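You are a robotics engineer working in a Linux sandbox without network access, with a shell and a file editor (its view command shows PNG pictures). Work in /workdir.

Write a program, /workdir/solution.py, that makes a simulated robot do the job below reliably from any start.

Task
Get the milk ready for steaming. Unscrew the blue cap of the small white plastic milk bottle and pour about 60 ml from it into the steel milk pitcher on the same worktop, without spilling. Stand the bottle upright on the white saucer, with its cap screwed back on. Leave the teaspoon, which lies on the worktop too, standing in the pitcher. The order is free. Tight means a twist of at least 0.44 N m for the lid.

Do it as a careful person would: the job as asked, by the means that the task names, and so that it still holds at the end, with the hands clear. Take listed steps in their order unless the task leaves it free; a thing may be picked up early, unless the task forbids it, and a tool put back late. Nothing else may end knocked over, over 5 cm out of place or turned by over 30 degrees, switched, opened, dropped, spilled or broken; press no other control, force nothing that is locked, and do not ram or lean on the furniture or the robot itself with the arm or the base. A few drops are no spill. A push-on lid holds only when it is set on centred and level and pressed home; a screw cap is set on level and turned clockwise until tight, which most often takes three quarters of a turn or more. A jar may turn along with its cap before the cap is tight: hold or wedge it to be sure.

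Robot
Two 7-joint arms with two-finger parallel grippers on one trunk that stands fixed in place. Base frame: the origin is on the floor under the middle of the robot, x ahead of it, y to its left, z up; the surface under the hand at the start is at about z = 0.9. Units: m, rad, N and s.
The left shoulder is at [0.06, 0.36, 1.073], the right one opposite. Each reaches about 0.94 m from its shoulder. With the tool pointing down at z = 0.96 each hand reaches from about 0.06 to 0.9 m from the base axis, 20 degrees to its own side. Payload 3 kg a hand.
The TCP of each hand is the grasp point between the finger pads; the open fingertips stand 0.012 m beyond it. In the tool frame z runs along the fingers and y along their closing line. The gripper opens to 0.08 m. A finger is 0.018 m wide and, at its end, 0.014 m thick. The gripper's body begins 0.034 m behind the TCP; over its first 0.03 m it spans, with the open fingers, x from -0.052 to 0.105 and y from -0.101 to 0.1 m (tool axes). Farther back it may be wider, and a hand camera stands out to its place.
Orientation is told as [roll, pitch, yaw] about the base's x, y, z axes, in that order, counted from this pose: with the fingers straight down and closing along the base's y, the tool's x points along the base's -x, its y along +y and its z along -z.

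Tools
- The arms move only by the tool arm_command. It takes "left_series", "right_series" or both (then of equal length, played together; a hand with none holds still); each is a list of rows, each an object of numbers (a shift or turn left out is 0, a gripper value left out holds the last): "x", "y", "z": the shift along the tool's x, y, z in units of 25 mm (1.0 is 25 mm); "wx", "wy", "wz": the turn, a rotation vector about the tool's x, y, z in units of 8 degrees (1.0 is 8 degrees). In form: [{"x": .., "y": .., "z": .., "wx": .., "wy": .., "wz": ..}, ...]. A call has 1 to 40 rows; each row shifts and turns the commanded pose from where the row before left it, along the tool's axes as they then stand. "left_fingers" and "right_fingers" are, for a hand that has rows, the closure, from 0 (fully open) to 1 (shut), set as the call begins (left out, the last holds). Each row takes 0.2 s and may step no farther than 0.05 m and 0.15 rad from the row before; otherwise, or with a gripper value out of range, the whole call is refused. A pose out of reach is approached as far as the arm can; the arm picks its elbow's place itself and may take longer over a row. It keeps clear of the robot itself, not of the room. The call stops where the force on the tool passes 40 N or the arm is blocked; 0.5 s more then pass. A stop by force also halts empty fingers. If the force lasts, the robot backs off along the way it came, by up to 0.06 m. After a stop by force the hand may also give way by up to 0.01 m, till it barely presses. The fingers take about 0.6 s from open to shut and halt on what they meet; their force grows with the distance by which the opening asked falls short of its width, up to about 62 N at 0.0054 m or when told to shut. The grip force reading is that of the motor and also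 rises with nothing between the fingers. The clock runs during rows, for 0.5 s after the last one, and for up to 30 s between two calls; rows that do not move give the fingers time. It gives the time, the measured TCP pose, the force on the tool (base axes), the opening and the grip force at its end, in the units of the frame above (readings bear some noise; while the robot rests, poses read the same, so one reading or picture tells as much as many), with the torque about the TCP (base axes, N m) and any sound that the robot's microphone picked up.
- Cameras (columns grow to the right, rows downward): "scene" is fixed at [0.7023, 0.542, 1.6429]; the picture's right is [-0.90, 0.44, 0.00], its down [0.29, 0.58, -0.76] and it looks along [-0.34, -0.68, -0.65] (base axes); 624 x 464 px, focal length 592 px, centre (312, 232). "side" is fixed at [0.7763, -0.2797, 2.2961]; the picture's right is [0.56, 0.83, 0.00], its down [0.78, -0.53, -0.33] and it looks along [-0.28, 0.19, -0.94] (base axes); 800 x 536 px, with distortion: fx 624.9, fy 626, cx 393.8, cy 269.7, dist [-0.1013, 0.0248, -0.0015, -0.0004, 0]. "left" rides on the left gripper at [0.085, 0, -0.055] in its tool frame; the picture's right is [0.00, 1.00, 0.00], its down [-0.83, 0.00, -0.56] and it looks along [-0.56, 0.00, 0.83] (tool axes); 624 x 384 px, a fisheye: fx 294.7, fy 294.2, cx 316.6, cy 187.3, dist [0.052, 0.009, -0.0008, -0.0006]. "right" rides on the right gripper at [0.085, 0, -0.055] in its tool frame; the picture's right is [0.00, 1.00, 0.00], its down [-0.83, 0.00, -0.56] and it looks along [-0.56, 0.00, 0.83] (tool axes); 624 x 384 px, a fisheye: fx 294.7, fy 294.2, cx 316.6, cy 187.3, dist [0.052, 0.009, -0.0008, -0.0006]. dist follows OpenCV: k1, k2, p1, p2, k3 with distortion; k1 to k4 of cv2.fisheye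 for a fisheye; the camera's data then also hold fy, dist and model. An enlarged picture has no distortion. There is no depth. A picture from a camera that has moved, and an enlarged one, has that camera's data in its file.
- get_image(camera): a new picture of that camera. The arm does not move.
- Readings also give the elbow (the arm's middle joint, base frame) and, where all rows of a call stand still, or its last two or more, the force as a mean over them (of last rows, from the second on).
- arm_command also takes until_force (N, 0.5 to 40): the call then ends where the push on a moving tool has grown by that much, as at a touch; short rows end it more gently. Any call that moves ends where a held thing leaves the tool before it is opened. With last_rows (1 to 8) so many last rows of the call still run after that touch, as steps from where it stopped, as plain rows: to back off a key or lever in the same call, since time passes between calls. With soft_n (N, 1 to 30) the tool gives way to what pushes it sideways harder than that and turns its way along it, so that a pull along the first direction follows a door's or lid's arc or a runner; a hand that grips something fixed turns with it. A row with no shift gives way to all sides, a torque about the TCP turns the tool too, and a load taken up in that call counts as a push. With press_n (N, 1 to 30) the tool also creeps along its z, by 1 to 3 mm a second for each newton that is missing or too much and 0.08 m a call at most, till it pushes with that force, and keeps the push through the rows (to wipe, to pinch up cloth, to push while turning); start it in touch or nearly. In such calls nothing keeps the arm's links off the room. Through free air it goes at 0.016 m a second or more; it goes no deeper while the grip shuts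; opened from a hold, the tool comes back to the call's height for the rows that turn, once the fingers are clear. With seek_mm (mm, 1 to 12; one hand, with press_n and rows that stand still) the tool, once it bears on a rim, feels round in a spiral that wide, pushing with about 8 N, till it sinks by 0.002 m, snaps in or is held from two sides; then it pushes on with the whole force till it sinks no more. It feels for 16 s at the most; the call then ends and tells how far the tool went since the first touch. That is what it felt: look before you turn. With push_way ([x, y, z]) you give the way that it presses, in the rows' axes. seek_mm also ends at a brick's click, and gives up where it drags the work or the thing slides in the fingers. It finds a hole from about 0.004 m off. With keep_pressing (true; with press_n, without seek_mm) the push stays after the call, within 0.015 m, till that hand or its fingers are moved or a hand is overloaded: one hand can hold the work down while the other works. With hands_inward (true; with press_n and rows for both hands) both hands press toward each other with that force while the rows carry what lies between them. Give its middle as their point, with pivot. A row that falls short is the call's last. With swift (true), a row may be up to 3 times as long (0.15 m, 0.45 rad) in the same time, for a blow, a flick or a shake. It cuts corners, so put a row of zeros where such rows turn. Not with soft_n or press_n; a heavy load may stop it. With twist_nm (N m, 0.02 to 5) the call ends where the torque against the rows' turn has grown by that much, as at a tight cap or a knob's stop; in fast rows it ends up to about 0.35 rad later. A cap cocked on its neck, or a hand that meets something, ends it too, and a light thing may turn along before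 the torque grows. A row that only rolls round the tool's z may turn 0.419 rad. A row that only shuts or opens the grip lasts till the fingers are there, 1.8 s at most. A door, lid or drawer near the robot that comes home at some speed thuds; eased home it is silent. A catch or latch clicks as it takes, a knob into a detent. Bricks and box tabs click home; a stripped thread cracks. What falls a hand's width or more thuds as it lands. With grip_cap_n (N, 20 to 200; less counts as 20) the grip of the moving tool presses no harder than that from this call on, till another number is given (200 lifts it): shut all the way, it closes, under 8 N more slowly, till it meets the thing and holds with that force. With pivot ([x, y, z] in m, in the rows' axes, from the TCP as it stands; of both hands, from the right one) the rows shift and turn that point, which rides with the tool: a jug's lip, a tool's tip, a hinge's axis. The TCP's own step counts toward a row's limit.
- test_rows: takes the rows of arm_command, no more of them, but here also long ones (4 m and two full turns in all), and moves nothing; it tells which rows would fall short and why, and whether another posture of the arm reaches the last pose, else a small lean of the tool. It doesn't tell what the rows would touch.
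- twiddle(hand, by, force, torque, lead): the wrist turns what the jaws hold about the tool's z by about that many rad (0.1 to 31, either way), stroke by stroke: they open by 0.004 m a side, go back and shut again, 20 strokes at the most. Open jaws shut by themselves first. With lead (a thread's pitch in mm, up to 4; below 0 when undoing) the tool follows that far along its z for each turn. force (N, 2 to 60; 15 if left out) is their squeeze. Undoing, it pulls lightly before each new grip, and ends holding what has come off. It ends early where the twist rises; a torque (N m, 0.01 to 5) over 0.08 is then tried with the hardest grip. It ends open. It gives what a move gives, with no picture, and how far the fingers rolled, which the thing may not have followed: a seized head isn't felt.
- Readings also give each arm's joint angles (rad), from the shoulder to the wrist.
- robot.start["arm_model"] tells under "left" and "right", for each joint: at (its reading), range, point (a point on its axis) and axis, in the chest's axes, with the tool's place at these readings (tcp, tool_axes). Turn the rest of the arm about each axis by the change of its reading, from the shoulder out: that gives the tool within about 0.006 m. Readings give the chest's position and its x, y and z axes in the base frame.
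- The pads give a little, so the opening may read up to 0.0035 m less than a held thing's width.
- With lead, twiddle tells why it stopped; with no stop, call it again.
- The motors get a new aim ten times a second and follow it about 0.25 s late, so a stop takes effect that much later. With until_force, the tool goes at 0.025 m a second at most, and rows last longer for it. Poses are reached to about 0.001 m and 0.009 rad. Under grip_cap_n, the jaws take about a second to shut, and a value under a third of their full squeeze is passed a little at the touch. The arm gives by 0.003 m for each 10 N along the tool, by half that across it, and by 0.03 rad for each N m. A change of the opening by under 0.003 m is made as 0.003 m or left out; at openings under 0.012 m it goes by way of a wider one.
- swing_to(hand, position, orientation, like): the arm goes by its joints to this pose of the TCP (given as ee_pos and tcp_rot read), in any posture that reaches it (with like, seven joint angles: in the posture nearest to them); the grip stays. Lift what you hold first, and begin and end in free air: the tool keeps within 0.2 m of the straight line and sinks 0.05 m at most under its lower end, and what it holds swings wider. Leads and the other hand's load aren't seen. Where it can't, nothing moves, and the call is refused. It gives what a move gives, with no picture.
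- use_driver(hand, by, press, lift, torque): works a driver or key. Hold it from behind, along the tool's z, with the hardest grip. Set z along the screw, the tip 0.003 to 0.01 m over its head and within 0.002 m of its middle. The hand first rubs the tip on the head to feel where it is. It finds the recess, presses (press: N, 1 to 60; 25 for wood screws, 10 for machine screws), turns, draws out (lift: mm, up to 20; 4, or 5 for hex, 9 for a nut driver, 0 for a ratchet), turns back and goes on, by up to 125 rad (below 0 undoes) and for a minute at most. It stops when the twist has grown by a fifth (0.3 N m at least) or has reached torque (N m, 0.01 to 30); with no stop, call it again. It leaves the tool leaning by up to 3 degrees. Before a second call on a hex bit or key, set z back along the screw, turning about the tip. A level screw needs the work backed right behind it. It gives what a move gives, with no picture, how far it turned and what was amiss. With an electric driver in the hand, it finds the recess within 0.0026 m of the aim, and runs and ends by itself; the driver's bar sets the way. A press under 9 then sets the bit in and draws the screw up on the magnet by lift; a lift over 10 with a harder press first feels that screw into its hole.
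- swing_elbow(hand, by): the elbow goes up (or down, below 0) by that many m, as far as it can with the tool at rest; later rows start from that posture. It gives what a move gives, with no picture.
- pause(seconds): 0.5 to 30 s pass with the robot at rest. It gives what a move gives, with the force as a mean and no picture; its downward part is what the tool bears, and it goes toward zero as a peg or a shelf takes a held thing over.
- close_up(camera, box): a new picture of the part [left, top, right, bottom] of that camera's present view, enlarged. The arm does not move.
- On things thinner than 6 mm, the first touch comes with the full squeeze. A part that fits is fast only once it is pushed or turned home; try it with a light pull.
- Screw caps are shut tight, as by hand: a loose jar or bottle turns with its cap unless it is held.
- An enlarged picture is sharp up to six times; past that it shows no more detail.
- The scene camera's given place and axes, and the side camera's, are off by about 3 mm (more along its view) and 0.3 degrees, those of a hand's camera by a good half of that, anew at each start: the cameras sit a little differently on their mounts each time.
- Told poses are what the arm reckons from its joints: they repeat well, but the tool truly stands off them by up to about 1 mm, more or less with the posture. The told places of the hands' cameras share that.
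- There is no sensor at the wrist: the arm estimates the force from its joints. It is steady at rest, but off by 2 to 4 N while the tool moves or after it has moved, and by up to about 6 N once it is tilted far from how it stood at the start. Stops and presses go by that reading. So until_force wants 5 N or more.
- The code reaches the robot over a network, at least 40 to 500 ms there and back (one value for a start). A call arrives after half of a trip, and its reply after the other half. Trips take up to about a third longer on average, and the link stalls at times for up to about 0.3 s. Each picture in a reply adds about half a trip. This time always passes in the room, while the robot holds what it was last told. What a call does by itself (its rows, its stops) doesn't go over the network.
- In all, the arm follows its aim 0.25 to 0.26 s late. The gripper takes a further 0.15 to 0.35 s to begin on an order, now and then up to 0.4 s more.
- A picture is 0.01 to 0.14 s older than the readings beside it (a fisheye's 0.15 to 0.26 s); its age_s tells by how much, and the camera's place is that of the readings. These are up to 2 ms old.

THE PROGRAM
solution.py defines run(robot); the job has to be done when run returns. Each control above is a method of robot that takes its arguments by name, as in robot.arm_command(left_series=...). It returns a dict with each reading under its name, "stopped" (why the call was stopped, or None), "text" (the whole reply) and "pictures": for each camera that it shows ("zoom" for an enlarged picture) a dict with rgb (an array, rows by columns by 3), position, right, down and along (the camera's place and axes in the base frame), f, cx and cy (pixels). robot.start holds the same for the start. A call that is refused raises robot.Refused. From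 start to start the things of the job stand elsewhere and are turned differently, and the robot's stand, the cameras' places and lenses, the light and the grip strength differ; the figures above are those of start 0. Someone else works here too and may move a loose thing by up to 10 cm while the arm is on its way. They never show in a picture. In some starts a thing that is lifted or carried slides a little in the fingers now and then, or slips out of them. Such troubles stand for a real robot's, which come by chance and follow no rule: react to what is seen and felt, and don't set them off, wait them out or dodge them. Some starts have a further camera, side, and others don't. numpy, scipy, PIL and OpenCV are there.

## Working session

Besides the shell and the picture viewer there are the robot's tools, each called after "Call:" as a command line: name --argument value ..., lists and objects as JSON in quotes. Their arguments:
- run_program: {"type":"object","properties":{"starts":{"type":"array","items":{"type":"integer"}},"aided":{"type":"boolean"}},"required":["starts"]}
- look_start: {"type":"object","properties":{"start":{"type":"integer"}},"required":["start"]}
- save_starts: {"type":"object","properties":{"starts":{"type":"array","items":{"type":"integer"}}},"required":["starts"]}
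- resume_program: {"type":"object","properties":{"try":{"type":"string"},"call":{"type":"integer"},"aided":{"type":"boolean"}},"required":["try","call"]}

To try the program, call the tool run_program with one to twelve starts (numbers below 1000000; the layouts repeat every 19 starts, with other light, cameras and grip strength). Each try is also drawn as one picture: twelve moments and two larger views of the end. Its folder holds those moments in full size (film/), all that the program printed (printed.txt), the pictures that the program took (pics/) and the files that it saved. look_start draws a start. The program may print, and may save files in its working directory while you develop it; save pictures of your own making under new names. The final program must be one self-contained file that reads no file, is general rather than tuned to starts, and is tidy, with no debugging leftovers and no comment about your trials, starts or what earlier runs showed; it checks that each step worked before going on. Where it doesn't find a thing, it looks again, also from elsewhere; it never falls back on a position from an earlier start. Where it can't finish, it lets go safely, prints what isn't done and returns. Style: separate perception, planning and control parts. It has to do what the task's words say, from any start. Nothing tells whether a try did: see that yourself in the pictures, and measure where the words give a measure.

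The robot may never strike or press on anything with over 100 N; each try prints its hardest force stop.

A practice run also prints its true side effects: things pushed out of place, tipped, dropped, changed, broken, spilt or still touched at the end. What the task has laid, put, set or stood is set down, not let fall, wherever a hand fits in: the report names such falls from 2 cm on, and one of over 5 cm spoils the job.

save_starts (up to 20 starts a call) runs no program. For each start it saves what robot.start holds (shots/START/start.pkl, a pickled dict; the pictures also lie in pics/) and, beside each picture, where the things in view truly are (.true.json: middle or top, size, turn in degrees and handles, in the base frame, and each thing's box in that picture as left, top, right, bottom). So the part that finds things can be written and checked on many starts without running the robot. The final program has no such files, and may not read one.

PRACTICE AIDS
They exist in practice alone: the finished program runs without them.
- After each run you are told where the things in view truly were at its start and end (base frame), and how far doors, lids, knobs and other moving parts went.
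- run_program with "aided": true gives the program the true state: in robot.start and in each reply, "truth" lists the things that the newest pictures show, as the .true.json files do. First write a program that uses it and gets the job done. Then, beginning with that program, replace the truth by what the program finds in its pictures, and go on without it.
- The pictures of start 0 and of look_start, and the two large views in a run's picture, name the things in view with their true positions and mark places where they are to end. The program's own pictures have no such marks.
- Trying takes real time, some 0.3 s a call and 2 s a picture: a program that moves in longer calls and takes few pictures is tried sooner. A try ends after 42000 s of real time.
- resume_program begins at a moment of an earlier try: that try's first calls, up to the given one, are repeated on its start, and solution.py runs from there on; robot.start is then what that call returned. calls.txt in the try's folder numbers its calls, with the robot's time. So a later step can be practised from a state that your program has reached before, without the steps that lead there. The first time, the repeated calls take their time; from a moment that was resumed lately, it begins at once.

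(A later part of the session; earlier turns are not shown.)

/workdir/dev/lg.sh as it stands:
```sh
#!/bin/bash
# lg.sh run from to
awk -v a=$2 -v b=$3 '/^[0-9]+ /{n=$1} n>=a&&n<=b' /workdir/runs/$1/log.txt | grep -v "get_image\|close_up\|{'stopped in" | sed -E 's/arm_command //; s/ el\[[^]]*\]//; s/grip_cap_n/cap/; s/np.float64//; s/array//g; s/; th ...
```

```bash
cd /workdir/dev && for r in 009_start41 014_start38 014_start40 016_start46 016_start52 016_start54; do for n in $(grep -E "^[0-9]+ .*left the tool" ../runs/$r/log.txt | cut -d' ' -f1); do echo == $r; ./lg.sh $r $((n-5)) $((n+1)) 200 | grep -v "refine\|{'"; done; done | awk 'NR<130'
```

```text
== 009_start41
29 t=61.4 lift_bottle/approach {left: 5} | l [0.4318, -0.1132, 1.0804] [-0.004, 0.002, -0.904] F[-0.6, -1.6, 1.3] g0.08 0.2 
32 t=65.7 open_bottle/lift_bottle {until_force: 8.0, left: 15} | l [0.4322, -0.1145, 1.0508] [0.004, -0.005, -0.906] F[-1.3, -1.3, 2.7] g0.08 0.1 
33 t=68.8 lift_bottle/take {left: 9, left_fingers: 1.0, cap: 60} | l [0.433, -0.1145, 1.0506] [0.011, 0.0, -0.904] F[0.2, -1.5, -0.2] g0.0409 50.9 
      T milk bottle [0.431, -0.113, 0.977] 63.0 0
      T lid [0.431, -0.113, 1.049] 63.0 0
34 t=70.2 open_bottle/lift_bottle {left: 5} | l [0.4321, -0.1143, 1.081] [0.002, -0.005, -0.904] F[0.5, -0.4, 0.4] g0.0 29.0 | STOP row 5 (left hand): the held thing left the tool
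      T milk bottle [0.43, -0.115, 0.976] 63.0 0
      T lid [0.43, -0.115, 1.048] 63.0 0
   TROUBLE the left hand did not get where it was sent (row 5 (left hand): the held thing left the tool
== 014_start38
   held cap shift [2.  0.9 0.9] swing -0.8 at [0.5418 0.0465 1.337 ] fit 0.49
52 t=137.7 park/travel {left: 13} | l [0.4191, 0.3398, 1.3797] [-0.002, -0.001, 0.002] F[-0.7, -1.2, -0.4] g0.0407 31.1 
      T lid [0.42, 0.339, 1.376] 79.0 2
   choose ('right', ([ 0.4161, -0.0643,  1.0329,  2.6588, -0.0017, -0.0469]), (6.15)) 1.7 s
54 t=144.6 pour/go {right: 27} | r [0.372, -0.0412, 1.1373] [-0.019, -1.379, 2.676] F[-1.7, -1.1, -0.7] g0.0647 53.1 
      T milk bottle [0.364, -0.037, 1.149] -133.0 10
      T lid [0.42, 0.339, 1.377] 79.0 1
   choose ('left', ([ 0.3221,  0.0855,  1.1927, -1.5292,  0.    , -0.2793]), (5.28)) 1.7 s
56 t=149.2 pour/go {left: 26} | l [0.3347, 0.1186, 1.2925] [0.003, -0.243, -1.332] F[-0.9, 1.0, 0.7] g0.0262 0.0 | STOP row 17 (left hand): the held thing left the tool
      T lid [0.572, -0.142, 0.923] 125.0 65
   TROUBLE the left hand did not get where it was sent (row 17 (left hand): the held thing left the tool
== 014_start40
32 t=67.5 open_bottle/lift_bottle {until_force: 8.0, left: 15} | l [0.4059, -0.2409, 1.052] [0.002, -0.002, -1.051] F[-0.7, -0.2, 0.7] g0.0801 0.0 
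33 t=71.6 lift_bottle/take {left: 9, left_fingers: 1.0, cap: 38} | l [0.4056, -0.2411, 1.0522] [0.002, -0.002, -1.051] F[-1.1, -0.5, 0.7] g0.0408 35.7 
      T milk bottle [0.404, -0.239, 0.977] 164.0 0
      T lid [0.404, -0.239, 1.049] 164.0 0
34 t=73.3 open_bottle/lift_bottle {left: 5} | l [0.406, -0.2404, 1.0817] [0.002, -0.002, -1.051] F[-0.1, 0.6, -3.7] g0.0408 36.0 
      T milk bottle [0.405, -0.238, 1.006] 164.0 0
      T lid [0.405, -0.238, 1.078] 164.0 0
   held bottle shift [0.6 0.4 0.1] swing 1.0 at [ 0.4063 -0.2393  1.0858] fit 0.56
37 t=75.8 hand_over/travel {left: 25} | l [0.4032, -0.2362, 1.1248] [-0.002, -0.003, -1.051] F[-0.4, -1.2, 0.4] g0.0126 0.0 | STOP row 4 (left hand): the held thing left the tool
      T milk bottle [0.406, -0.237, 0.976] 165.0 0
      T lid [0.406, -0.237, 1.048] 165.0 0
   TROUBLE the left hand did not get where it was sent (row 4 (left hand): the held thing left the tool
== 016_start46
162 t=330.5 fetch_spoon/lift_spoon {left: 3} | l [0.8611, 0.175, 0.922] [-0.005, 0.529, -2.07] F[-1.9, 1.3, -1.3] g0.022 0.0 
163 t=332.5 fetch_spoon/lift_spoon {until_force: 5.0, left: 6} | l [0.8619, 0.1749, 0.9152] [0.0, 0.52, -2.066] F[-1.2, 1.9, 0.1] g0.022 0.2 | STOP row 6 (left hand): touch
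164 t=333.8 fetch_spoon/lift_spoon {left: 3} | l [0.8619, 0.1748, 0.9152] [0.002, 0.52, -2.066] F[-0.7, 1.7, -0.7] g0.022 0.1 
165 t=336.6 lift_spoon/take {left: 9, left_fingers: 1.0, cap: 60} | l [0.8617, 0.1748, 0.9162] [0.002, 0.52, -2.066] F[-0.7, 1.3, -1.0] g0.0043 58.8 
      T teaspoon [0.864, 0.18, 0.907] -121.0 6
166 t=338.3 fetch_spoon/lift_spoon {left: 5} | l [0.8619, 0.1751, 0.9406] [0.002, 0.522, -2.068] F[-1.5, 2.4, -1.7] g0.0043 58.5 
      T teaspoon [0.865, 0.18, 0.931] -121.0 6
167 t=339.9 fetch_spoon/lift_spoon {left: 7} | l [0.8347, 0.1805, 1.0468] [0.005, 0.522, -2.059] F[-2.9, -0.5, -1.1] g0.0 45.4 | STOP row 5 (left hand): the held thing left the tool
      T teaspoon [0.881, 0.235, 0.908] -106.0 9
   TROUBLE the left hand did not get where it was sent (row 5 (left hand): the held thing left the tool
168 t=342.0 attempt/recover pause {seconds: 1.5} 
      T teaspoon [0.882, 0.235, 0.907] -106.0 13
== 016_start52
191 t=333.8 fetch_spoon/lift_spoon {left: 5} | l [0.85, 0.1987, 0.9409] [0.005, 0.611, 2.028] F[0.0, 2.0, 2.5] g0.0061 56.0 
      T teaspoon [0.866, 0.167, 0.933] -61.0 20
192 t=335.8 fetch_spoon/lift_spoon {left: 7} | l [0.8503, 0.1985, 1.0559] [-0.006, 0.611, 2.023] F[-0.3, 2.4, 1.9] g0.0061 56.0 
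      T teaspoon [0.867, 0.167, 1.048] -60.0 21
   held spoon shift [  0.3  -4.  -31.4] swing -18.0 at [0.8953 0.1034 1.0191] fit 0.27
   choose ('left', ([ 0.3824,  0.1732,  1.2   , -0.525 ,  0.    ,  0.    ]), 7.01) 0.5 s
196 t=341.6 find/go {left: 40} | l [0.6907, 0.1911, 1.2004] [0.003, 0.409, 1.194] F[-0.1, 1.4, 0.5] g0.0 41.9 | STOP row 25 (left hand): the held thing left the tool
      T teaspoon [0.758, 0.245, 0.913] -73.0 174
   TROUBLE the left hand did not get where it was sent (row 25 (left hand): the held thing left the tool
197 t=343.6 attempt/recover pause {seconds: 1.5} 
      T teaspoon [0.754, 0.245, 0.908] -69.0 176
== 016_start54
32 t=69.1 bring_bottle/lift {until_force: 8.0, left: 16} | l [0.5549, -0.0937, 1.0522] [-0.003, 0.004, -0.745] F[-0.3, 1.6, -0.2] g0.0701 0.1 
33 t=72.7 lift/take {left: 9, left_fingers: 1.0, cap: 45} | l [0.5549, -0.0938, 1.0522] [0.004, -0.005, -0.745] F[0.4, 1.2, -0.3] g0.0408 41.7 
      T milk bottle [0.553, -0.094, 0.977] -108.0 0
      T lid [0.553, -0.094, 1.049] -108.0 0
34 t=74.5 bring_bottle/lift {left: 5} | l [0.5552, -0.0929, 1.0814] [-0.007, 0.0, -0.746] F[0.7, 0.3, -6.7] g0.0408 41.2 
      T milk bottle [0.553, -0.093, 1.006] -108.0 1
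      T lid [0.553, -0.093, 1.078] -108.0 1
      T lid [0.554, -0.093, 1.078] -108.0 1
   held bottle shift [-0.8  0.7  0.7] swing 1.5 at [ 0.5546 -0.0925  1.0859] fit 0.53
37 t=77.0 hand_over/travel {left: 25} | l [0.5554, -0.0937, 1.1382] [-0.003, 0.005, -0.745] F[1.1, 0.6, 0.1] g0.0187 0.0 | STOP row 4 (left hand): the held thing left the tool
      T milk bottle [0.552, -0.095, 0.978] -109.0 3
      T lid [0.551, -0.098, 1.05] -109.0 3
   TROUBLE the left hand did not get where it was sent (row 4 (left hand): the held thing left the tool
38 t=79.3 attempt/recover pause {seconds: 1.5} 
      T milk bottle [0.554, -0.091, 0.976] -109.0 0
      T lid [0.554, -0.091, 1.048] -109.0 0
== 016_start54
182 t=374.1 fetch_spoon/lift_spoon {left: 3} | l [0.8951, 0.0663, 0.9225] [-0.004, 0.522, 2.89] F[0.0, 0.4, -0.1] g0.0223 0.0 
183 t=376.4 fetch_spoon/lift_spoon {until_force: 5.0, left: 6} | l [0.8956, 0.0663, 0.9147] [0.004, 0.517, 2.894] F[0.2, -0.1, 0.0] g0.0223 0.1 | STOP row 6 (left hand): touch
184 t=377.7 fetch_spoon/lift_spoon {left: 3} | l [0.8957, 0.0662, 0.9147] [0.005, 0.517, 2.894] F[0.1, 0.1, -0.3] g0.0223 0.0 
185 t=381.1 lift_spoon/take {left: 9, left_fingers: 1.0, cap: 60} | l [0.8957, 0.066, 0.9156] [0.005, 0.517, 2.894] F[-0.4, 0.9, -0.2] g0.0046 53.9 
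      T teaspoon [0.9, 0.064, 0.907] 164.0 6
186 t=382.9 fetch_spoon/lift_spoon {left: 5} | l [0.8957, 0.066, 0.9404] [0.005, 0.517, 2.894] F[0.7, 0.4, -0.4] g0.0046 53.8 
      T teaspoon [0.9, 0.064, 0.932] 164.0 6
187 t=384.7 fetch_spoon/lift_spoon {left: 7} | l [0.8806, 0.071, 1.0505] [0.004, 0.525, 2.894] F[-0.2, 0.8, -1.0] g0.0 36.8 | STOP row 6 (left hand): the held thing left the tool
      T teaspoon [0.955, 0.054, 0.907] 163.0 17
   TROUBLE the left hand did not get where it was sent (row 6 (left hand): the held thing left the tool
188 t=386.9 attempt/recover pause {seconds: 1.5} 
      T teaspoon [0.955, 0.054, 0.907] 163.0 18
```

```bash
cd /workdir/dev && n=$(grep -E "^[0-9]+ .*put_down" ../runs/016_start40/log.txt | head -1| cut -d' ' -f1); ./lg.sh 016_start40 $((n-32)) $((n+5)) 220 | grep -v "{'"
```

```text
93 t=181.9 attempt/pour {right: 14} | r [0.4678, 0.0572, 1.1343] [0.004, -1.404, 1.739] F[-0.4, -0.6, 0.1] g0.0651 45.9 
      T milk bottle [0.466, 0.071, 1.145] 145.0 8
94 t=189.8 park/travel {left: 36} | l [0.4201, 0.3398, 1.3802] [0.0, -0.001, 0.002] F[-1.1, -0.7, -0.7] g0.0408 40.8 
      T lid [0.421, 0.34, 1.377] 44.0 0
95 t=192.3 present_bottle/travel {right: 9} | r [0.5182, 0.0358, 1.1519] [0.189, -1.552, 1.382] F[-1.1, -0.8, 1.9] g0.0651 46.3 
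      T milk bottle [0.519, 0.048, 1.164] 135.0 0
96 t=195.6 present_bottle/travel {left: 13} | l [0.5399, 0.0449, 1.3314] [-0.002, -0.001, 0.0] F[-0.1, -0.9, 0.3] g0.0408 40.2 
      T lid [0.54, 0.045, 1.329] 44.0 0
   held body shift [ 0.9  2.5 -4.1] swing -0.9 at [0.5211 0.0475 1.2376] fit 0.61
   held cap shift [ 0.   0.3 -0.2] swing -0.1 at [0.5423 0.0451 1.3356] fit 0.56
101 t=199.3 present_bottle/travel {right: 3} | r [0.5171, 0.0331, 1.1563] [-0.061, -1.541, 1.634] F[-0.8, -0.3, -1.1] g0.0651 46.4 
      T milk bottle [0.518, 0.046, 1.169] 135.0 0
   held body shift [ 0.5 -0.  -0.5] swing -0.2 at [0.5201 0.0458 1.2414] fit 0.57
   held cap shift [ 0.1 -0.2 -0.1] swing 0.1 at [0.5423 0.0452 1.3356] fit 0.56
106 t=203.2 close_bottle/screw_cap_on {left: 8} | l [0.5174, 0.0465, 1.2602] [0.014, -0.01, 0.0] F[-0.8, -0.6, 0.1] g0.0408 40.1 
      T lid [0.518, 0.047, 1.257] 44.0 1
107 t=206.1 close_bottle/screw_cap_on {until_force: 6.0, left: 13} | l [0.5174, 0.0449, 1.2454] [0.01, -0.009, 0.0] F[0.9, -0.9, 1.9] g0.0408 40.8 | STOP row 11 (left hand): touch
      T milk bottle [0.518, 0.046, 1.167] 135.0 1
      T lid [0.518, 0.045, 1.242] 44.0 1
108 t=234.0 close_bottle/screw_cap_on twiddle {hand: left, by: 14.0, force: 30, torque: 0.65, lead: 3} | l [0.5172, 0.0449, 1.2421] [0.017, 0.002, -0.618] F[-0.1, -0.7, -0.6] g0.0618 0.0 | STOP the twist at the wrist ros
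      T lid [0.518, 0.044, 1.239] 135.0 1
109 t=235.9 screw_cap_on/grip_top {left: 5, left_fingers: 0.125, cap: 200} | l [0.5172, 0.0448, 1.2421] [0.017, 0.002, -0.618] F[0.0, -0.6, -0.7] g0.0699 0.0 
110 t=240.2 screw_cap_on/grip_top {left: 18} | l [0.5204, 0.0456, 1.2384] [-0.004, 0.009, -1.567] F[-0.6, -1.2, -0.1] g0.0699 0.1 
111 t=243.9 grip_top/take {left: 9, left_fingers: 1.0, cap: 45} | l [0.5195, 0.0451, 1.2385] [-0.007, 0.009, -1.571] F[-4.2, -0.6, -0.3] g0.0414 37.3 
      T milk bottle [0.519, 0.045, 1.167] 135.0 1
      T lid [0.52, 0.044, 1.239] 135.0 1
   held bottle shift [ 1.8 -4.3  2.5] swing -0.6 at [0.5212 0.0411 1.2451] fit 0.44
114 t=246.7 close_bottle/screw_cap_on {until_force: 8.0, left: 8} | l [0.5196, 0.0454, 1.2421] [-0.007, 0.011, -1.571] F[-1.1, -0.1, -0.4] g0.0414 37.5 | STOP row 6 (left hand): touch
      T milk bottle [0.519, 0.046, 1.17] 135.0 1
      T lid [0.52, 0.044, 1.242] 135.0 1
115 t=248.1 close_bottle/screw_cap_on {left: 3} | l [0.5197, 0.0457, 1.2407] [-0.004, 0.003, -1.573] F[-2.2, 0.0, 5.5] g0.0414 37.0 
      T milk bottle [0.519, 0.045, 1.169] 135.0 1
      T lid [0.52, 0.044, 1.241] 135.0 1
116 t=250.2 close_bottle/hand_back {right: 5, right_fingers: 0.0, cap: 200} | r [0.5185, 0.0331, 1.1576] [0.079, -1.545, 1.492] F[-0.2, -0.5, 1.5] g0.0801 0.0 
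      T milk bottle [0.52, 0.045, 1.165] 135.0 1
      T lid [0.52, 0.044, 1.237] 135.0 1
117 t=252.3 close_bottle/hand_back {right: 7} | r [0.5184, -0.057, 1.1574] [0.085, -1.545, 1.485] F[-0.3, 0.3, 2.1] g0.0801 0.1 
      T milk bottle [0.52, 0.045, 1.165] 135.0 0
      T lid [0.52, 0.044, 1.237] 135.0 0
118 t=261.0 close_bottle/hand_back {right: 40} | r [0.4293, -0.536, 1.3664] [-0.003, 0.002, 0.035] F[-0.6, 0.7, -0.7] g0.0801 0.0 
      T milk bottle [0.52, 0.045, 1.165] 136.0 0
      T lid [0.52, 0.044, 1.237] 136.0 0
119 t=262.3 close_bottle/hand_back {right: 3} | r [0.4199, -0.5502, 1.3703] [0.0, 0.002, -0.004] F[-0.2, -0.4, 0.6] g0.0801 0.1 
      T milk bottle [0.52, 0.044, 1.165] 136.0 0
   choose ('left', ([ 0.5361, -0.198 ,  1.0494, -0.8584, -0.004 ,  0.0194]), 1.63) 1.7 s
121 t=267.1 put_aside/go {left: 19} | l [0.5363, -0.1976, 1.1104] [-0.005, 0.021, -0.857] F[0.2, -0.4, -4.3] g0.0411 35.1 
      T milk bottle [0.536, -0.198, 1.039] 177.0 1
      T lid [0.537, -0.199, 1.111] 176.0 1
      T milk bottle [0.536, -0.198, 1.038] 177.0 1
      T lid [0.537, -0.199, 1.11] 176.0 1
   held bottle shift [-1.8 -0.   1.4] swing 2.2 at [ 0.5384 -0.1996  1.1183] fit 0.56
124 t=269.6 bring_bottle/put_aside {left: 5} | l [0.5389, -0.1989, 1.0681] [0.0, -0.016, -0.857] F[0.2, 0.5, -2.8] g0.0411 35.2 
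      T milk bottle [0.541, -0.201, 0.996] 177.0 1
      T lid [0.54, -0.2, 1.068] 176.0 1
125 t=270.9 put_aside/put_down {left: 3} | l [0.5375, -0.1976, 1.0556] [-0.007, -0.021, -0.857] F[-0.2, -0.6, -2.9] g0.0411 34.7 
      T milk bottle [0.539, -0.2, 0.984] 177.0 1
      T lid [0.538, -0.199, 1.056] 176.0 1
126 t=273.0 put_aside/put_down {until_force: 7.0, left: 10} | l [0.5381, -0.1984, 1.0483] [-0.007, -0.021, -0.857] F[1.2, -1.2, -0.8] g0.0411 35.0 | STOP row 7 (left hand): touch
      T milk bottle [0.54, -0.2, 0.977] 177.0 1
      T lid [0.539, -0.199, 1.049] 176.0 1
127 t=275.1 put_aside/put_down {left: 5, left_fingers: 0.125, cap: 200} | l [0.5374, -0.198, 1.0481] [-0.005, -0.019, -0.857] F[1.2, -0.3, 1.1] g0.0699 0.0 
      T milk bottle [0.531, -0.207, 0.978] 177.0 3
      T lid [0.528, -0.208, 1.05] 176.0 3
128 t=277.4 put_aside/put_down {left: 8} | l [0.5382, -0.1988, 1.1367] [-0.005, -0.019, -0.857] F[-0.8, -1.0, -3.7] g0.0699 0.1 
      T milk bottle [0.529, -0.21, 1.065] 177.0 1
      T lid [0.528, -0.209, 1.137] 177.0 1
129 t=283.2 park/travel {left: 25} | l [0.4221, 0.3405, 1.3831] [0.001, -0.004, -0.002] F[0.9, -0.5, 0.3] g0.0699 0.1 
      T milk bottle [0.443, -0.289, 0.936] 144.0 90
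   choose ('right', ([ 0.54  , -0.2   ,  1.052 ,  0.3218,  0.    ,  0.    ]), 0.03) 0.4 s
```

```bash
cd /workdir/dev && for r in 011 012 013; do echo == $r; ./lg.sh ${r}_start47 0 999 190 | grep -v "{'" | head -24; done; ls x*.py
```

```text
== 011
      T milk bottle [0.52, 0.047, 1.168] -137.0 1
      T milk pitcher [0.532, 0.04, 0.948] 150.0 0
      T saucer [0.735, -0.116, 0.909] 135.0 0
      T teaspoon [0.699, 0.195, 0.907] -150.0 0
      T lid [0.52, 0.046, 1.24] -130.0 1
83 t=211.3  {left: 9, left_fingers: 1.0, cap: 60} | l [0.5215, 0.0465, 1.2437] [0.011, 0.004, 0.316] F[1.4, -0.8, 0.3] g0.0403 58.6 
      T lid [0.52, 0.047, 1.24] -130.0 1
84 t=212.5  {left: 3} | l [0.5204, 0.0458, 1.2438] [0.009, 0.003, 0.356] F[-0.6, -1.6, 1.2] g0.0403 59.6 
      T milk bottle [0.518, 0.047, 1.168] -135.0 1
      T lid [0.519, 0.046, 1.24] -128.0 1
      yaw 20.4 torque [-0.07, 0.27, -0.91] [0.11, 0.09, 1.06]
85 t=213.7  {left: 3} | l [0.5208, 0.0461, 1.2439] [0.009, 0.004, 0.43] F[-2.7, -0.8, 1.2] g0.0403 58.5 
      T lid [0.519, 0.046, 1.24] -124.0 1
      yaw 24.6 torque [-0.26, 0.07, -1.0] [0.21, 0.27, 1.06]
86 t=214.9  {left: 3} | l [0.5207, 0.0462, 1.2439] [0.009, 0.0, 0.499] F[-1.2, -2.5, 2.8] g0.0403 59.1 
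      T lid [0.519, 0.046, 1.24] -120.0 1
      yaw 28.6 torque [-0.05, -0.05, -0.89] [0.29, 0.26, 0.92]
87 t=216.2  {left: 3} | l [0.5208, 0.0463, 1.244] [0.009, -0.002, 0.578] F[0.0, -1.6, 2.7] g0.0403 58.7 
      T milk bottle [0.519, 0.047, 1.168] -136.0 1
      T lid [0.52, 0.046, 1.24] -116.0 1
      yaw 33.1 torque [-0.1, -0.05, -0.66] [0.34, 0.2, 0.77]
88 t=217.4  {left: 3} | l [0.521, 0.0462, 1.2439] [0.009, -0.004, 0.649] F[-0.5, -1.9, 2.2] g0.0403 59.2 
      T lid [0.52, 0.046, 1.24] -112.0 1
      yaw 37.2 torque [-0.06, -0.21, -0.38] [0.36, 0.11, 0.55]
== 012
      T milk bottle [0.538, -0.158, 0.977] -95.0 1
      T milk pitcher [0.532, 0.04, 0.948] 150.0 0
      T saucer [0.735, -0.116, 0.909] 135.0 0
      T teaspoon [0.699, 0.195, 0.907] -150.0 0
      T lid [0.538, -0.159, 1.049] -88.0 1
97 t=245.6  {left: 5, left_fingers: 0.375, cap: 200} | l [0.5372, -0.1583, 1.0474] [0.002, 0.012, -0.819] F[0.8, 1.0, 2.0] g0.0502 0.0 
      T milk bottle [0.536, -0.16, 0.977] -95.0 2
      T lid [0.535, -0.162, 1.049] -88.0 2
      T milk bottle [0.536, -0.159, 0.977] -95.0 2
99 t=247.9  {left: 5, left_fingers: 0.0, cap: 200} | l [0.5372, -0.158, 1.0468] [0.0, 0.012, -0.819] F[1.4, 0.7, 1.6] g0.08 0.0 
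      T milk bottle [0.531, -0.165, 0.979] -95.0 7
      T lid [0.524, -0.172, 1.051] -88.0 7
102 t=249.8  {left: 4} | l [0.5368, -0.1584, 1.0553] [0.004, 0.014, -0.819] F[0.5, 0.2, -5.3] g0.08 0.0 
      T milk bottle [0.524, -0.171, 0.985] -95.0 1
      T lid [0.524, -0.172, 1.057] -88.0 1
      T milk bottle [0.524, -0.17, 0.985] -95.0 1
104 t=251.2  {left: 3} | l [0.5377, -0.1581, 1.0477] [0.002, 0.012, -0.818] F[-0.1, 0.9, -2.2] g0.08 0.0 
      T milk bottle [0.525, -0.17, 0.977] -95.0 1
      T lid [0.524, -0.172, 1.049] -88.0 1
105 t=254.4  {left: 13} | l [0.5368, -0.1572, 1.0475] [-0.004, 0.014, -0.323] F[0.0, 0.5, 1.8] g0.08 0.0 
      T milk bottle [0.531, -0.175, 0.977] -66.0 1
      T lid [0.532, -0.176, 1.049] -60.0 1
107 t=256.1  {left: 4} | l [0.5373, -0.1579, 1.0556] [0.002, 0.014, -0.321] F[1.8, 0.0, -3.1] g0.08 0.0 
      T milk bottle [0.532, -0.175, 0.985] -66.0 1
== 013
      T milk bottle [0.538, -0.158, 0.977] -95.0 1
      T milk pitcher [0.532, 0.04, 0.948] 150.0 0
      T saucer [0.735, -0.116, 0.909] 135.0 0
      T teaspoon [0.699, 0.195, 0.907] -150.0 0
      T lid [0.538, -0.159, 1.049] -88.0 1
96 t=246.0  {left: 9, left_fingers: 1.0, cap: 20} | l [0.537, -0.1583, 1.0475] [0.002, 0.012, -0.819] F[0.0, 1.0, 1.7] g0.0412 17.9 
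97 t=248.1  {left: 5, left_fingers: 0.25, cap: 200} | l [0.5371, -0.1582, 1.0473] [0.0, 0.012, -0.819] F[1.0, 1.0, 2.0] g0.0601 0.0 
      T milk bottle [0.534, -0.161, 0.978] -95.0 4
      T lid [0.531, -0.165, 1.05] -88.0 4
   >>> regrip offset [-0.0008 -0.0091 -0.0027]
99 t=250.1  {left: 5, left_fingers: 0.425, cap: 200} | l [0.537, -0.1581, 1.0473] [-0.003, 0.012, -0.818] F[0.7, 1.0, 2.6] g0.0462 0.1 
      T milk bottle [0.537, -0.159, 0.977] -95.0 1
      T lid [0.536, -0.16, 1.049] -88.0 1
100 t=251.3  {left: 3} | l [0.5368, -0.1589, 1.0474] [0.0, 0.01, -0.82] F[-0.8, 0.8, 7.4] g0.0462 0.1 
      T milk bottle [0.537, -0.159, 0.977] -95.0 2
      T lid [0.536, -0.161, 1.049] -88.0 2
101 t=253.8  {left: 5, left_fingers: 0.25, cap: 200} | l [0.5368, -0.1585, 1.0473] [-0.002, 0.01, -0.82] F[0.3, -0.7, -0.6] g0.0601 0.1 
      T milk bottle [0.534, -0.161, 0.978] -95.0 4
      T lid [0.531, -0.165, 1.05] -88.0 4
   >>> press 3 offset [-0.0007 -0.0087 -0.0027]
103 t=255.8  {left: 5, left_fingers: 0.425, cap: 200} | l [0.5369, -0.1584, 1.0473] [-0.003, 0.01, -0.82] F[0.2, -0.4, -0.3] g0.046 0.1 
      T milk bottle [0.537, -0.159, 0.977] -95.0 1
      T lid [0.536, -0.16, 1.049] -88.0 1
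104 t=257.0  {left: 3} | l [0.5371, -0.1595, 1.0477] [0.003, 0.012, -0.822] F[-0.2, 0.7, 16.6] g0.046 0.0 
x1.py
x2.py
```

```bash
cd /workdir/dev && grep ">>>" ../runs/013_start47/log.txt ../runs/012_start47/log.txt; ./lg.sh 012_start47 107 140 150 | grep -v "{'\|bottle" | head -30; cat x2.py | head -50
```

```text
../runs/013_start47/log.txt:   >>> regrip offset [-0.0008 -0.0091 -0.0027]
../runs/013_start47/log.txt:   >>> press 3 offset [-0.0007 -0.0087 -0.0027]
107 t=256.1  {left: 4} | l [0.5373, -0.1579, 1.0556] [0.002, 0.014, -0.321] F[1.8, 0.0, -3.1] g0.08 0.0 
      T lid [0.532, -0.176, 1.057] -60.0 1
_main = run
def run(robot):
    sp = [t for t in robot.start['truth'] if t['name'] == 'teaspoon'][0]['centre']
    near = lambda x, y: abs(sp[0] - x) + abs(sp[1] - y) < .012
    try:
        if near(.606, .125): spoons(Job(Proxy(robot)), 0)
        elif near(.78, .141): spoons(Job(Proxy(robot)), 1)
        elif near(.573, .096): sticking(Job(Proxy(robot)))
        else: _main(robot)
    except Exception: log(traceback.format_exc()); print(traceback.format_exc()[-200:])
def spoons(job, v):
    b = job.body; job.survey(); job.park('right')
    k = 0
    for skew, mode in itertools.product((15, 30, 0), ('60', '20', 'pos', 'pre')):
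      for sign in (1, -1):
        k += 1; pitch = (-28, -35, -42)[(k + v) % 3]
        def opts():
            for o in job.planner.spoon_grasps(True):
                sk = np.degrees(wrap(o.poses[2][3] - job.places['spoon'][3] - np.pi))
                if o.hand == 'left' and abs(sk - sign * skew) < 2 and abs(np.degrees(-o.poses[2][5]) - pitch) < 1: yield o
        try: o = job.approach('spoon', opts)
        except Trouble: continue
        b.move('left', shifted(o.poses[2], 0.006 * Z), pace=0.7)
        if b.touch('left', shifted(o.poses[2], -0.005 * Z), 5.0): b.move('left', shifted(b.pose('left'), 0.0007 * Z))
        t0 = TRUTH['teaspoon']['tilt']
        if mode == 'pre': b.fingers('left', 0.012); b.fingers('left', 0.009)
        g = b.fingers('left', 0.004, 200, 7) if mode == 'pos' else b.grip('left', 60 if mode == '60' else 20)
        p = b.pose('left'); t1 = TRUTH['teaspoon']['tilt']; b.play({'left': [shifted(p, z * Z) for z in (.003, .007, .01, .01)]}); b.look('left')
        log('   >>>', skew * sign, mode, pitch, 'was', t0, 'gap', g, b.gap('left'), b.readings['left_gripper_force'], 'tilt', t1, TRUTH['teaspoon']['tilt'], TRUTH['teaspoon']['centre'][2])
        b.play({'left': [shifted(p, z * Z) for z in (.006, .002, .001)]}); b.fingers('left', 0.025); b.move('left', o.poses[0])
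        job.places['spoon'] = np.r_[TRUTH['teaspoon']['centre'][:2], TABLE, np.radians(TRUTH['teaspoon']['yaw'])]
def sticking(job):
    b = job.body; job.survey(); job.lift_bottle('left'); job.hand_over(); b.hold['left'] = None; b.fingers('left', 0.06)
    rng = np.random.default_rng(1); top = np.array(TRUTH['lid']['centre']) + 0.008 * Z
    for k, (force, depth) in itertools.product(range(9), ((60, .009), (60, .004), (38, .009), (38, .004), (60, .007))):
        p = pose_at(top - (depth + rng.uniform(-.001, .001)) * Z + np.r_[rng.normal(0, .001, 2), 0], -1.2 + rng.uniform(-.25, .25))
        b.move('left', p); g = b.grip('left', force); b.play({'left': [shifted(p, z * Z) for z in (.001, .002, .002, .002, .001, 0)]})
        b.fingers('left', 0.052); F = np.array(b.readings['left_contact_force']); off = to_tool(b.pose('left'), np.array(TRUTH['lid']['centre']))
        log('   >>>', force, depth, g, b.gap('left'), 'Fy', round(F @ axes_of(p)[:, 1], 1), 'off', round(off[1] * 1e3, 1))
        if abs(F @ axes_of(p)[:, 1]) > 4: b.fingers('left', 0.08); log('   >>>>> stuck?', b.readings['left_contact_force'], b.gap('left'))
```

```bash
cd /workdir/dev && grep -n "TROUBLE" ../runs/016_start38/log.txt | cut -c1-150; n=$(grep -B6 -m1 "pitcher is not" ../runs/016_start38/log.txt | grep -E "^[0-9]+ " | tail -1 | cut -d' ' -f1); ./lg.sh 016_start38 $((n-8)) $((n+1)) 200; grep -m1 "T milk pitcher" ../runs/016_start38/log.txt; grep "survey {" ../runs/016_start38/log.txt | cut -c1-300;  n=$(grep -B6 -m1 "mouth of" ../runs/016_start38/log.txt | grep -E "^[0-9]+ " | tail -1 | cut -d' ' -f1); ./lg.sh 016_start38 $((n-16)) $((n+1)) 200
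```

```text
99:   TROUBLE the pitcher is not where it was
259:   TROUBLE the mouth of the bottle or the cap is not to be seen
278:   TROUBLE the mouth of the bottle or the cap is not to be seen
296:   TROUBLE the mouth of the bottle or the cap is not to be seen
313:   TROUBLE the mouth of the bottle or the cap is not to be seen
355:   TROUBLE the right hand did not get where it was sent (it fell short)
   held cap shift [1.7 1.6 0.7] swing -1.0 at [0.541  0.0479 1.3369] fit 0.48
54 t=145.7 park/travel {left: 13} | l [0.4203, 0.3399, 1.3804] [-0.002, 0.002, -0.002] F[0.0, -1.1, -0.2] g0.0403 41.1 
      T lid [0.42, 0.34, 1.377] 76.0 1
   choose ('right', ([ 0.4158, -0.0648,  1.0332,  2.6592,  0.0032, -0.0523]), 6.62) 2.3 s
56 t=152.7 pour/go {right: 27} | r [0.3716, -0.0421, 1.1374] [0.021, -1.389, 2.639] F[-1.3, -2.3, -0.8] g0.0647 53.2 
      T milk bottle [0.364, -0.038, 1.15] -133.0 9
      T lid [0.42, 0.339, 1.377] 76.0 1
   choose ('left', ([ 0.3225,  0.0855,  1.1927, -1.5298,  0.    , -0.2793]), 5.28) 2.1 s
58 t=159.2 watch_pitcher/go {left: 26} | l [0.3232, 0.0852, 1.1928] [-0.002, -0.279, -1.527] F[-1.9, 0.0, 2.0] g0.0403 41.1 
      T lid [0.323, 0.084, 1.189] -11.0 16
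   refine pitcher [ 0.3326 -0.0138  0.9    -2.62  ] 0.46
   TROUBLE the pitcher is not where it was
61 t=162.7 attempt/recover pause {seconds: 1.5} 
      T milk pitcher [0.346, -0.008, 0.948] -156.0 0
   survey {'bottle': array([ 0.4616, -0.1564,  0.9   ,  0.    ]), 'saucer': array([ 0.6579, -0.1633,  0.9   ,  0.    ]), 'pitcher': array([ 0.3266, -0.0146,  0.9   , -2.72  ]), 'spoon': array([ 0.7345, -0.0153,  0.9   , -0.3571])} {'left': array([ 1.2521,  1.2114, -0.1666, -3.0047,  0.1429, -1.2105]
   level 59.2 ml 288.4 score 0.74 tilt 79.5 t 272.3
124 t=277.0 pour/fill {right: 16} | r [0.4187, -0.062, 1.0096] [0.0, -0.476, 2.651] F[0.7, -0.8, -4.2] g0.0647 54.0 
      T milk bottle [0.41, -0.057, 1.007] -125.0 63
   level 62.9 ml 302.7 score 0.8 tilt 63.8 t 277.0
126 t=280.8 pour/fill {right: 11} | r [0.3918, -0.0482, 1.049] [0.019, -1.209, 2.63] F[-1.9, -1.8, -4.3] g0.0647 53.4 
      T milk bottle [0.383, -0.044, 1.055] -132.0 21
   level 62.9 ml 302.7 score 0.62 tilt 21.8 t 280.8
128 t=285.0 attempt/pour {right: 14} | r [0.3777, -0.0403, 1.1435] [-0.03, -1.398, 2.686] F[0.0, -1.1, -3.4] g0.0647 53.5 
      T milk bottle [0.37, -0.036, 1.15] -133.0 10
129 t=291.1 park/travel {left: 26} | l [0.4198, 0.3398, 1.3803] [0.004, -0.002, 0.0] F[0.1, -0.6, -0.5] g0.0403 40.9 
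      T lid [0.419, 0.34, 1.375] 78.0 1
130 t=297.5 present_bottle/travel {right: 28} | r [0.5288, 0.0419, 1.1671] [2.927, -1.553, -1.351] F[-1.2, 0.7, -3.7] g0.0647 53.3 
      T milk bottle [0.529, 0.049, 1.176] 165.0 1
      T lid [0.419, 0.34, 1.375] 77.0 1
131 t=301.0 present_bottle/travel {left: 13} | l [0.5394, 0.0455, 1.3325] [0.0, 0.003, 0.002] F[-1.0, 1.2, 0.2] g0.0403 40.9 
      T lid [0.539, 0.046, 1.327] 78.0 1
   held body shift [-4.8  4.3 24.6] swing -2.5 at [0.516  0.0497 1.2657] fit 0.19
134 t=303.7 present_bottle/travel {left: 3} | l [0.5405, 0.0608, 1.3319] [0.0, 0.002, 0.002] F[-0.2, -2.1, 0.3] g0.0403 41.2 
      T lid [0.54, 0.061, 1.326] 78.0 1
      T lid [0.54, 0.06, 1.326] 78.0 1
      T lid [0.54, 0.061, 1.326] 78.0 1
   held body shift [-1.   7.3 15.3] swing -7.1 at [0.5197 0.0529 1.2564] fit 0.21
137 t=306.6 present_bottle/travel {left: 4} | l [0.5296, 0.0305, 1.3317] [-0.003, -0.005, -0.007] F[-1.4, 0.8, 0.8] g0.0403 40.9 
      T lid [0.529, 0.03, 1.327] 77.0 1
      T lid [0.529, 0.03, 1.326] 77.0 1
      T lid [0.529, 0.03, 1.327] 77.0 1
   held body shift [-2.5  0.4 15.2] swing 4.9 at [0.5182 0.0458 1.2563] fit 0.2
   TROUBLE the mouth of the bottle or the cap is not to be seen
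140 t=310.3 attempt/recover pause {seconds: 1.5} 
```

```bash
cd /workdir/dev && grep -h "held body" ../runs/016_start38/log.txt | head -8; echo; for r in 39 40 41 44 45 46 49 52 54 55 56; do echo $r $(grep -h "held body" ../runs/016_start$r/log.txt | sed -E 's/ *held body shift//; s/ at \[[^]]*\]//' | head -5 | tr -s ' ' | tr '\n' ';'); done; python3 slides.py '016_*' | cut -c1-220
```

```text
   held body shift [ 2.5  2.  -4. ] swing -2.0 at [0.523  0.0476 1.2381] fit 0.53
   held body shift [-0.5 -0.6  0.8] swing 1.7 at [0.5189 0.0454 1.2441] fit 0.56
   held body shift [-0.1  3.1 -6.1] swing -0.7 at [0.5195 0.0492 1.2364] fit 0.58
   held body shift [  2.6 -13.7  -3.8] swing 2.2 at [ 0.3586 -0.0393  1.0673] fit 0.41
   held body shift [-4.8  4.3 24.6] swing -2.5 at [0.516  0.0497 1.2657] fit 0.19
   held body shift [-1.   7.3 15.3] swing -7.1 at [0.5197 0.0529 1.2564] fit 0.21
   held body shift [-2.5  0.4 15.2] swing 4.9 at [0.5182 0.0458 1.2563] fit 0.2
   held body shift [-5.5  3.8 26.9] swing -1.0 at [0.5153 0.0493 1.268 ] fit 0.27

39 [ 1.5 1.4 -2.1] swing -1.8 fit 0.65; [-1.8 -1.9 2.1] swing -0.5 fit 0.46; [ 2.5 2.5 -1.1] swing 0.2 fit 0.64; [-0. 0.2 0.3] swing 0.2 fit 0.64;
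40 [ 0.9 2.4 -1.9] swing -1.0 fit 0.62; [-11.1 -12.4 -7.2] swing 1.6 fit 0.39; [ 0.9 2.5 -4.1] swing -0.9 fit 0.61; [ 0.5 -0. -0.5] swing -0.2 fit 0.57;
41 [ 2.1 2.6 -2.7] swing -2.0 fit 0.56; [-2.9 0.5 2.2] swing 0.2 fit 0.44; [ 1.2 3.1 -1.6] swing 0.8 fit 0.6;
44 [ 0.4 3.8 -1. ] swing -1.1 fit 0.65; [-11.7 -12.4 -10.7] swing -1.0 fit 0.49; [ 5. 8.1 16.3] swing 1.3 fit 0.58; [-0.2 0.2 0. ] swing -0.2 fit 0.65;
45 [ 2.4 2.7 -3.5] swing -1.7 fit 0.59; [0.5 0.6 0.7] swing -0.2 fit 0.42; [-0.4 -0.1 -0.5] swing 0.3 fit 0.61; [-0. 0.1 0.1] swing -0.3 fit 0.6;
46 [ 2.7 2.9 -2.1] swing -1.2 fit 0.58; [2.6 0.2 0.1] swing 0.1 fit 0.43; [-1.9 1.2 -1.6] swing 0.3 fit 0.63; [-0.2 -0.1 0.7] swing -0.5 fit 0.66;
49 [ 1. 1.8 -2.2] swing -0.7 fit 0.63; [0. 0.3 0.6] swing -0.5 fit 0.47; [-0.4 -0.1 -0.6] swing -0.1 fit 0.63; [ 0. -0. 0.1] swing 0.1 fit 0.63;
52 [ 2.9 1.7 -1.5] swing -1.1 fit 0.59; [-2.7 0. 0.7] swing -0.5 fit 0.42; [1.7 3.8 0.1] swing 0.3 fit 0.64; [-0.2 -0.1 0.4] swing 0.1 fit 0.64;
54 [ 1.7 2.9 -2.5] swing -1.5 fit 0.6; [0.7 1.1 1.3] swing 0.2 fit 0.43; [-0. 2.6 -3.2] swing -1.6 fit 0.56; [-0.5 -0.1 1.7] swing 1.3 fit 0.62;
55 [-0.1 0.1 -2.2] swing -1.0 fit 0.63; [0.8 0.3 0.9] swing -0.2 fit 0.46; [-0.8 0.4 -0.8] swing -0.7 fit 0.64; [-0.1 -0.1 0.2] swing 0.2 fit 0.64;
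56 [ 1.5 -1.1 -1.8] swing -2.4 fit 0.64; [ 0. -1. 1.] swing -0.1 fit 0.48;
016_start38 | 70:r milk bottle [6. 1. 1.] | 189:r milk bottle [0. 4. 2.]
016_start39 | 121:r milk bottle [-0. -0.  3.] | 157:SLIP
016_start40 | 69:r milk bottle [ 3. -0.  4.] | 114:r milk bottle [-3. -0.  1.] | 116:l lid [-0.  0.  4.] | 121:l lid [ 0. -1. -4.]
016_start41 | 118:r milk bottle [ 3. -0.  3.] | 130:r milk bottle [13. -0. -0.]
016_start44 | 136:SLIP | 201:r teaspoon [-5.  0. -2.] | 208:r teaspoon [-2. -0. -2.]
016_start45 | 116:r milk bottle [-3.  0. -0.] | 123:l lid [ 2.  0. -3.]
016_start46 | 60:r milk bottle [ 1. -0.  4.] | 107:r milk bottle [-3. -1.  1.] | 109:l lid [ 0. -0.  3.] | 114:l lid [ 1. -2. -3.] | 167:SLIP | 167:l teaspoon [ -9.  14. 144.]
016_start49 | 124:l lid [ 2. -1. -2.]
016_start52 | 109:r milk bottle [ 1. -1.  3.] | 131:r milk bottle [-3.  0. -0.] | 196:SLIP | 196:l teaspoon [-208.  -42.  207.] | 197:l teaspoon [-1.  4.  5.]
016_start54 | 37:SLIP | 128:l lid [0. 0. 3.] | 133:l lid [ 1. -1. -3.] | 187:SLIP | 187:l teaspoon [ -6.  -3. 153.]
016_start55 | 108:r milk bottle [3. 0. 1.] | 115:r milk bottle [-3. -0. -0.] | 117:l lid [ 0. -0.  3.] | 122:l lid [ 0. -0. -3.]
016_start56
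```

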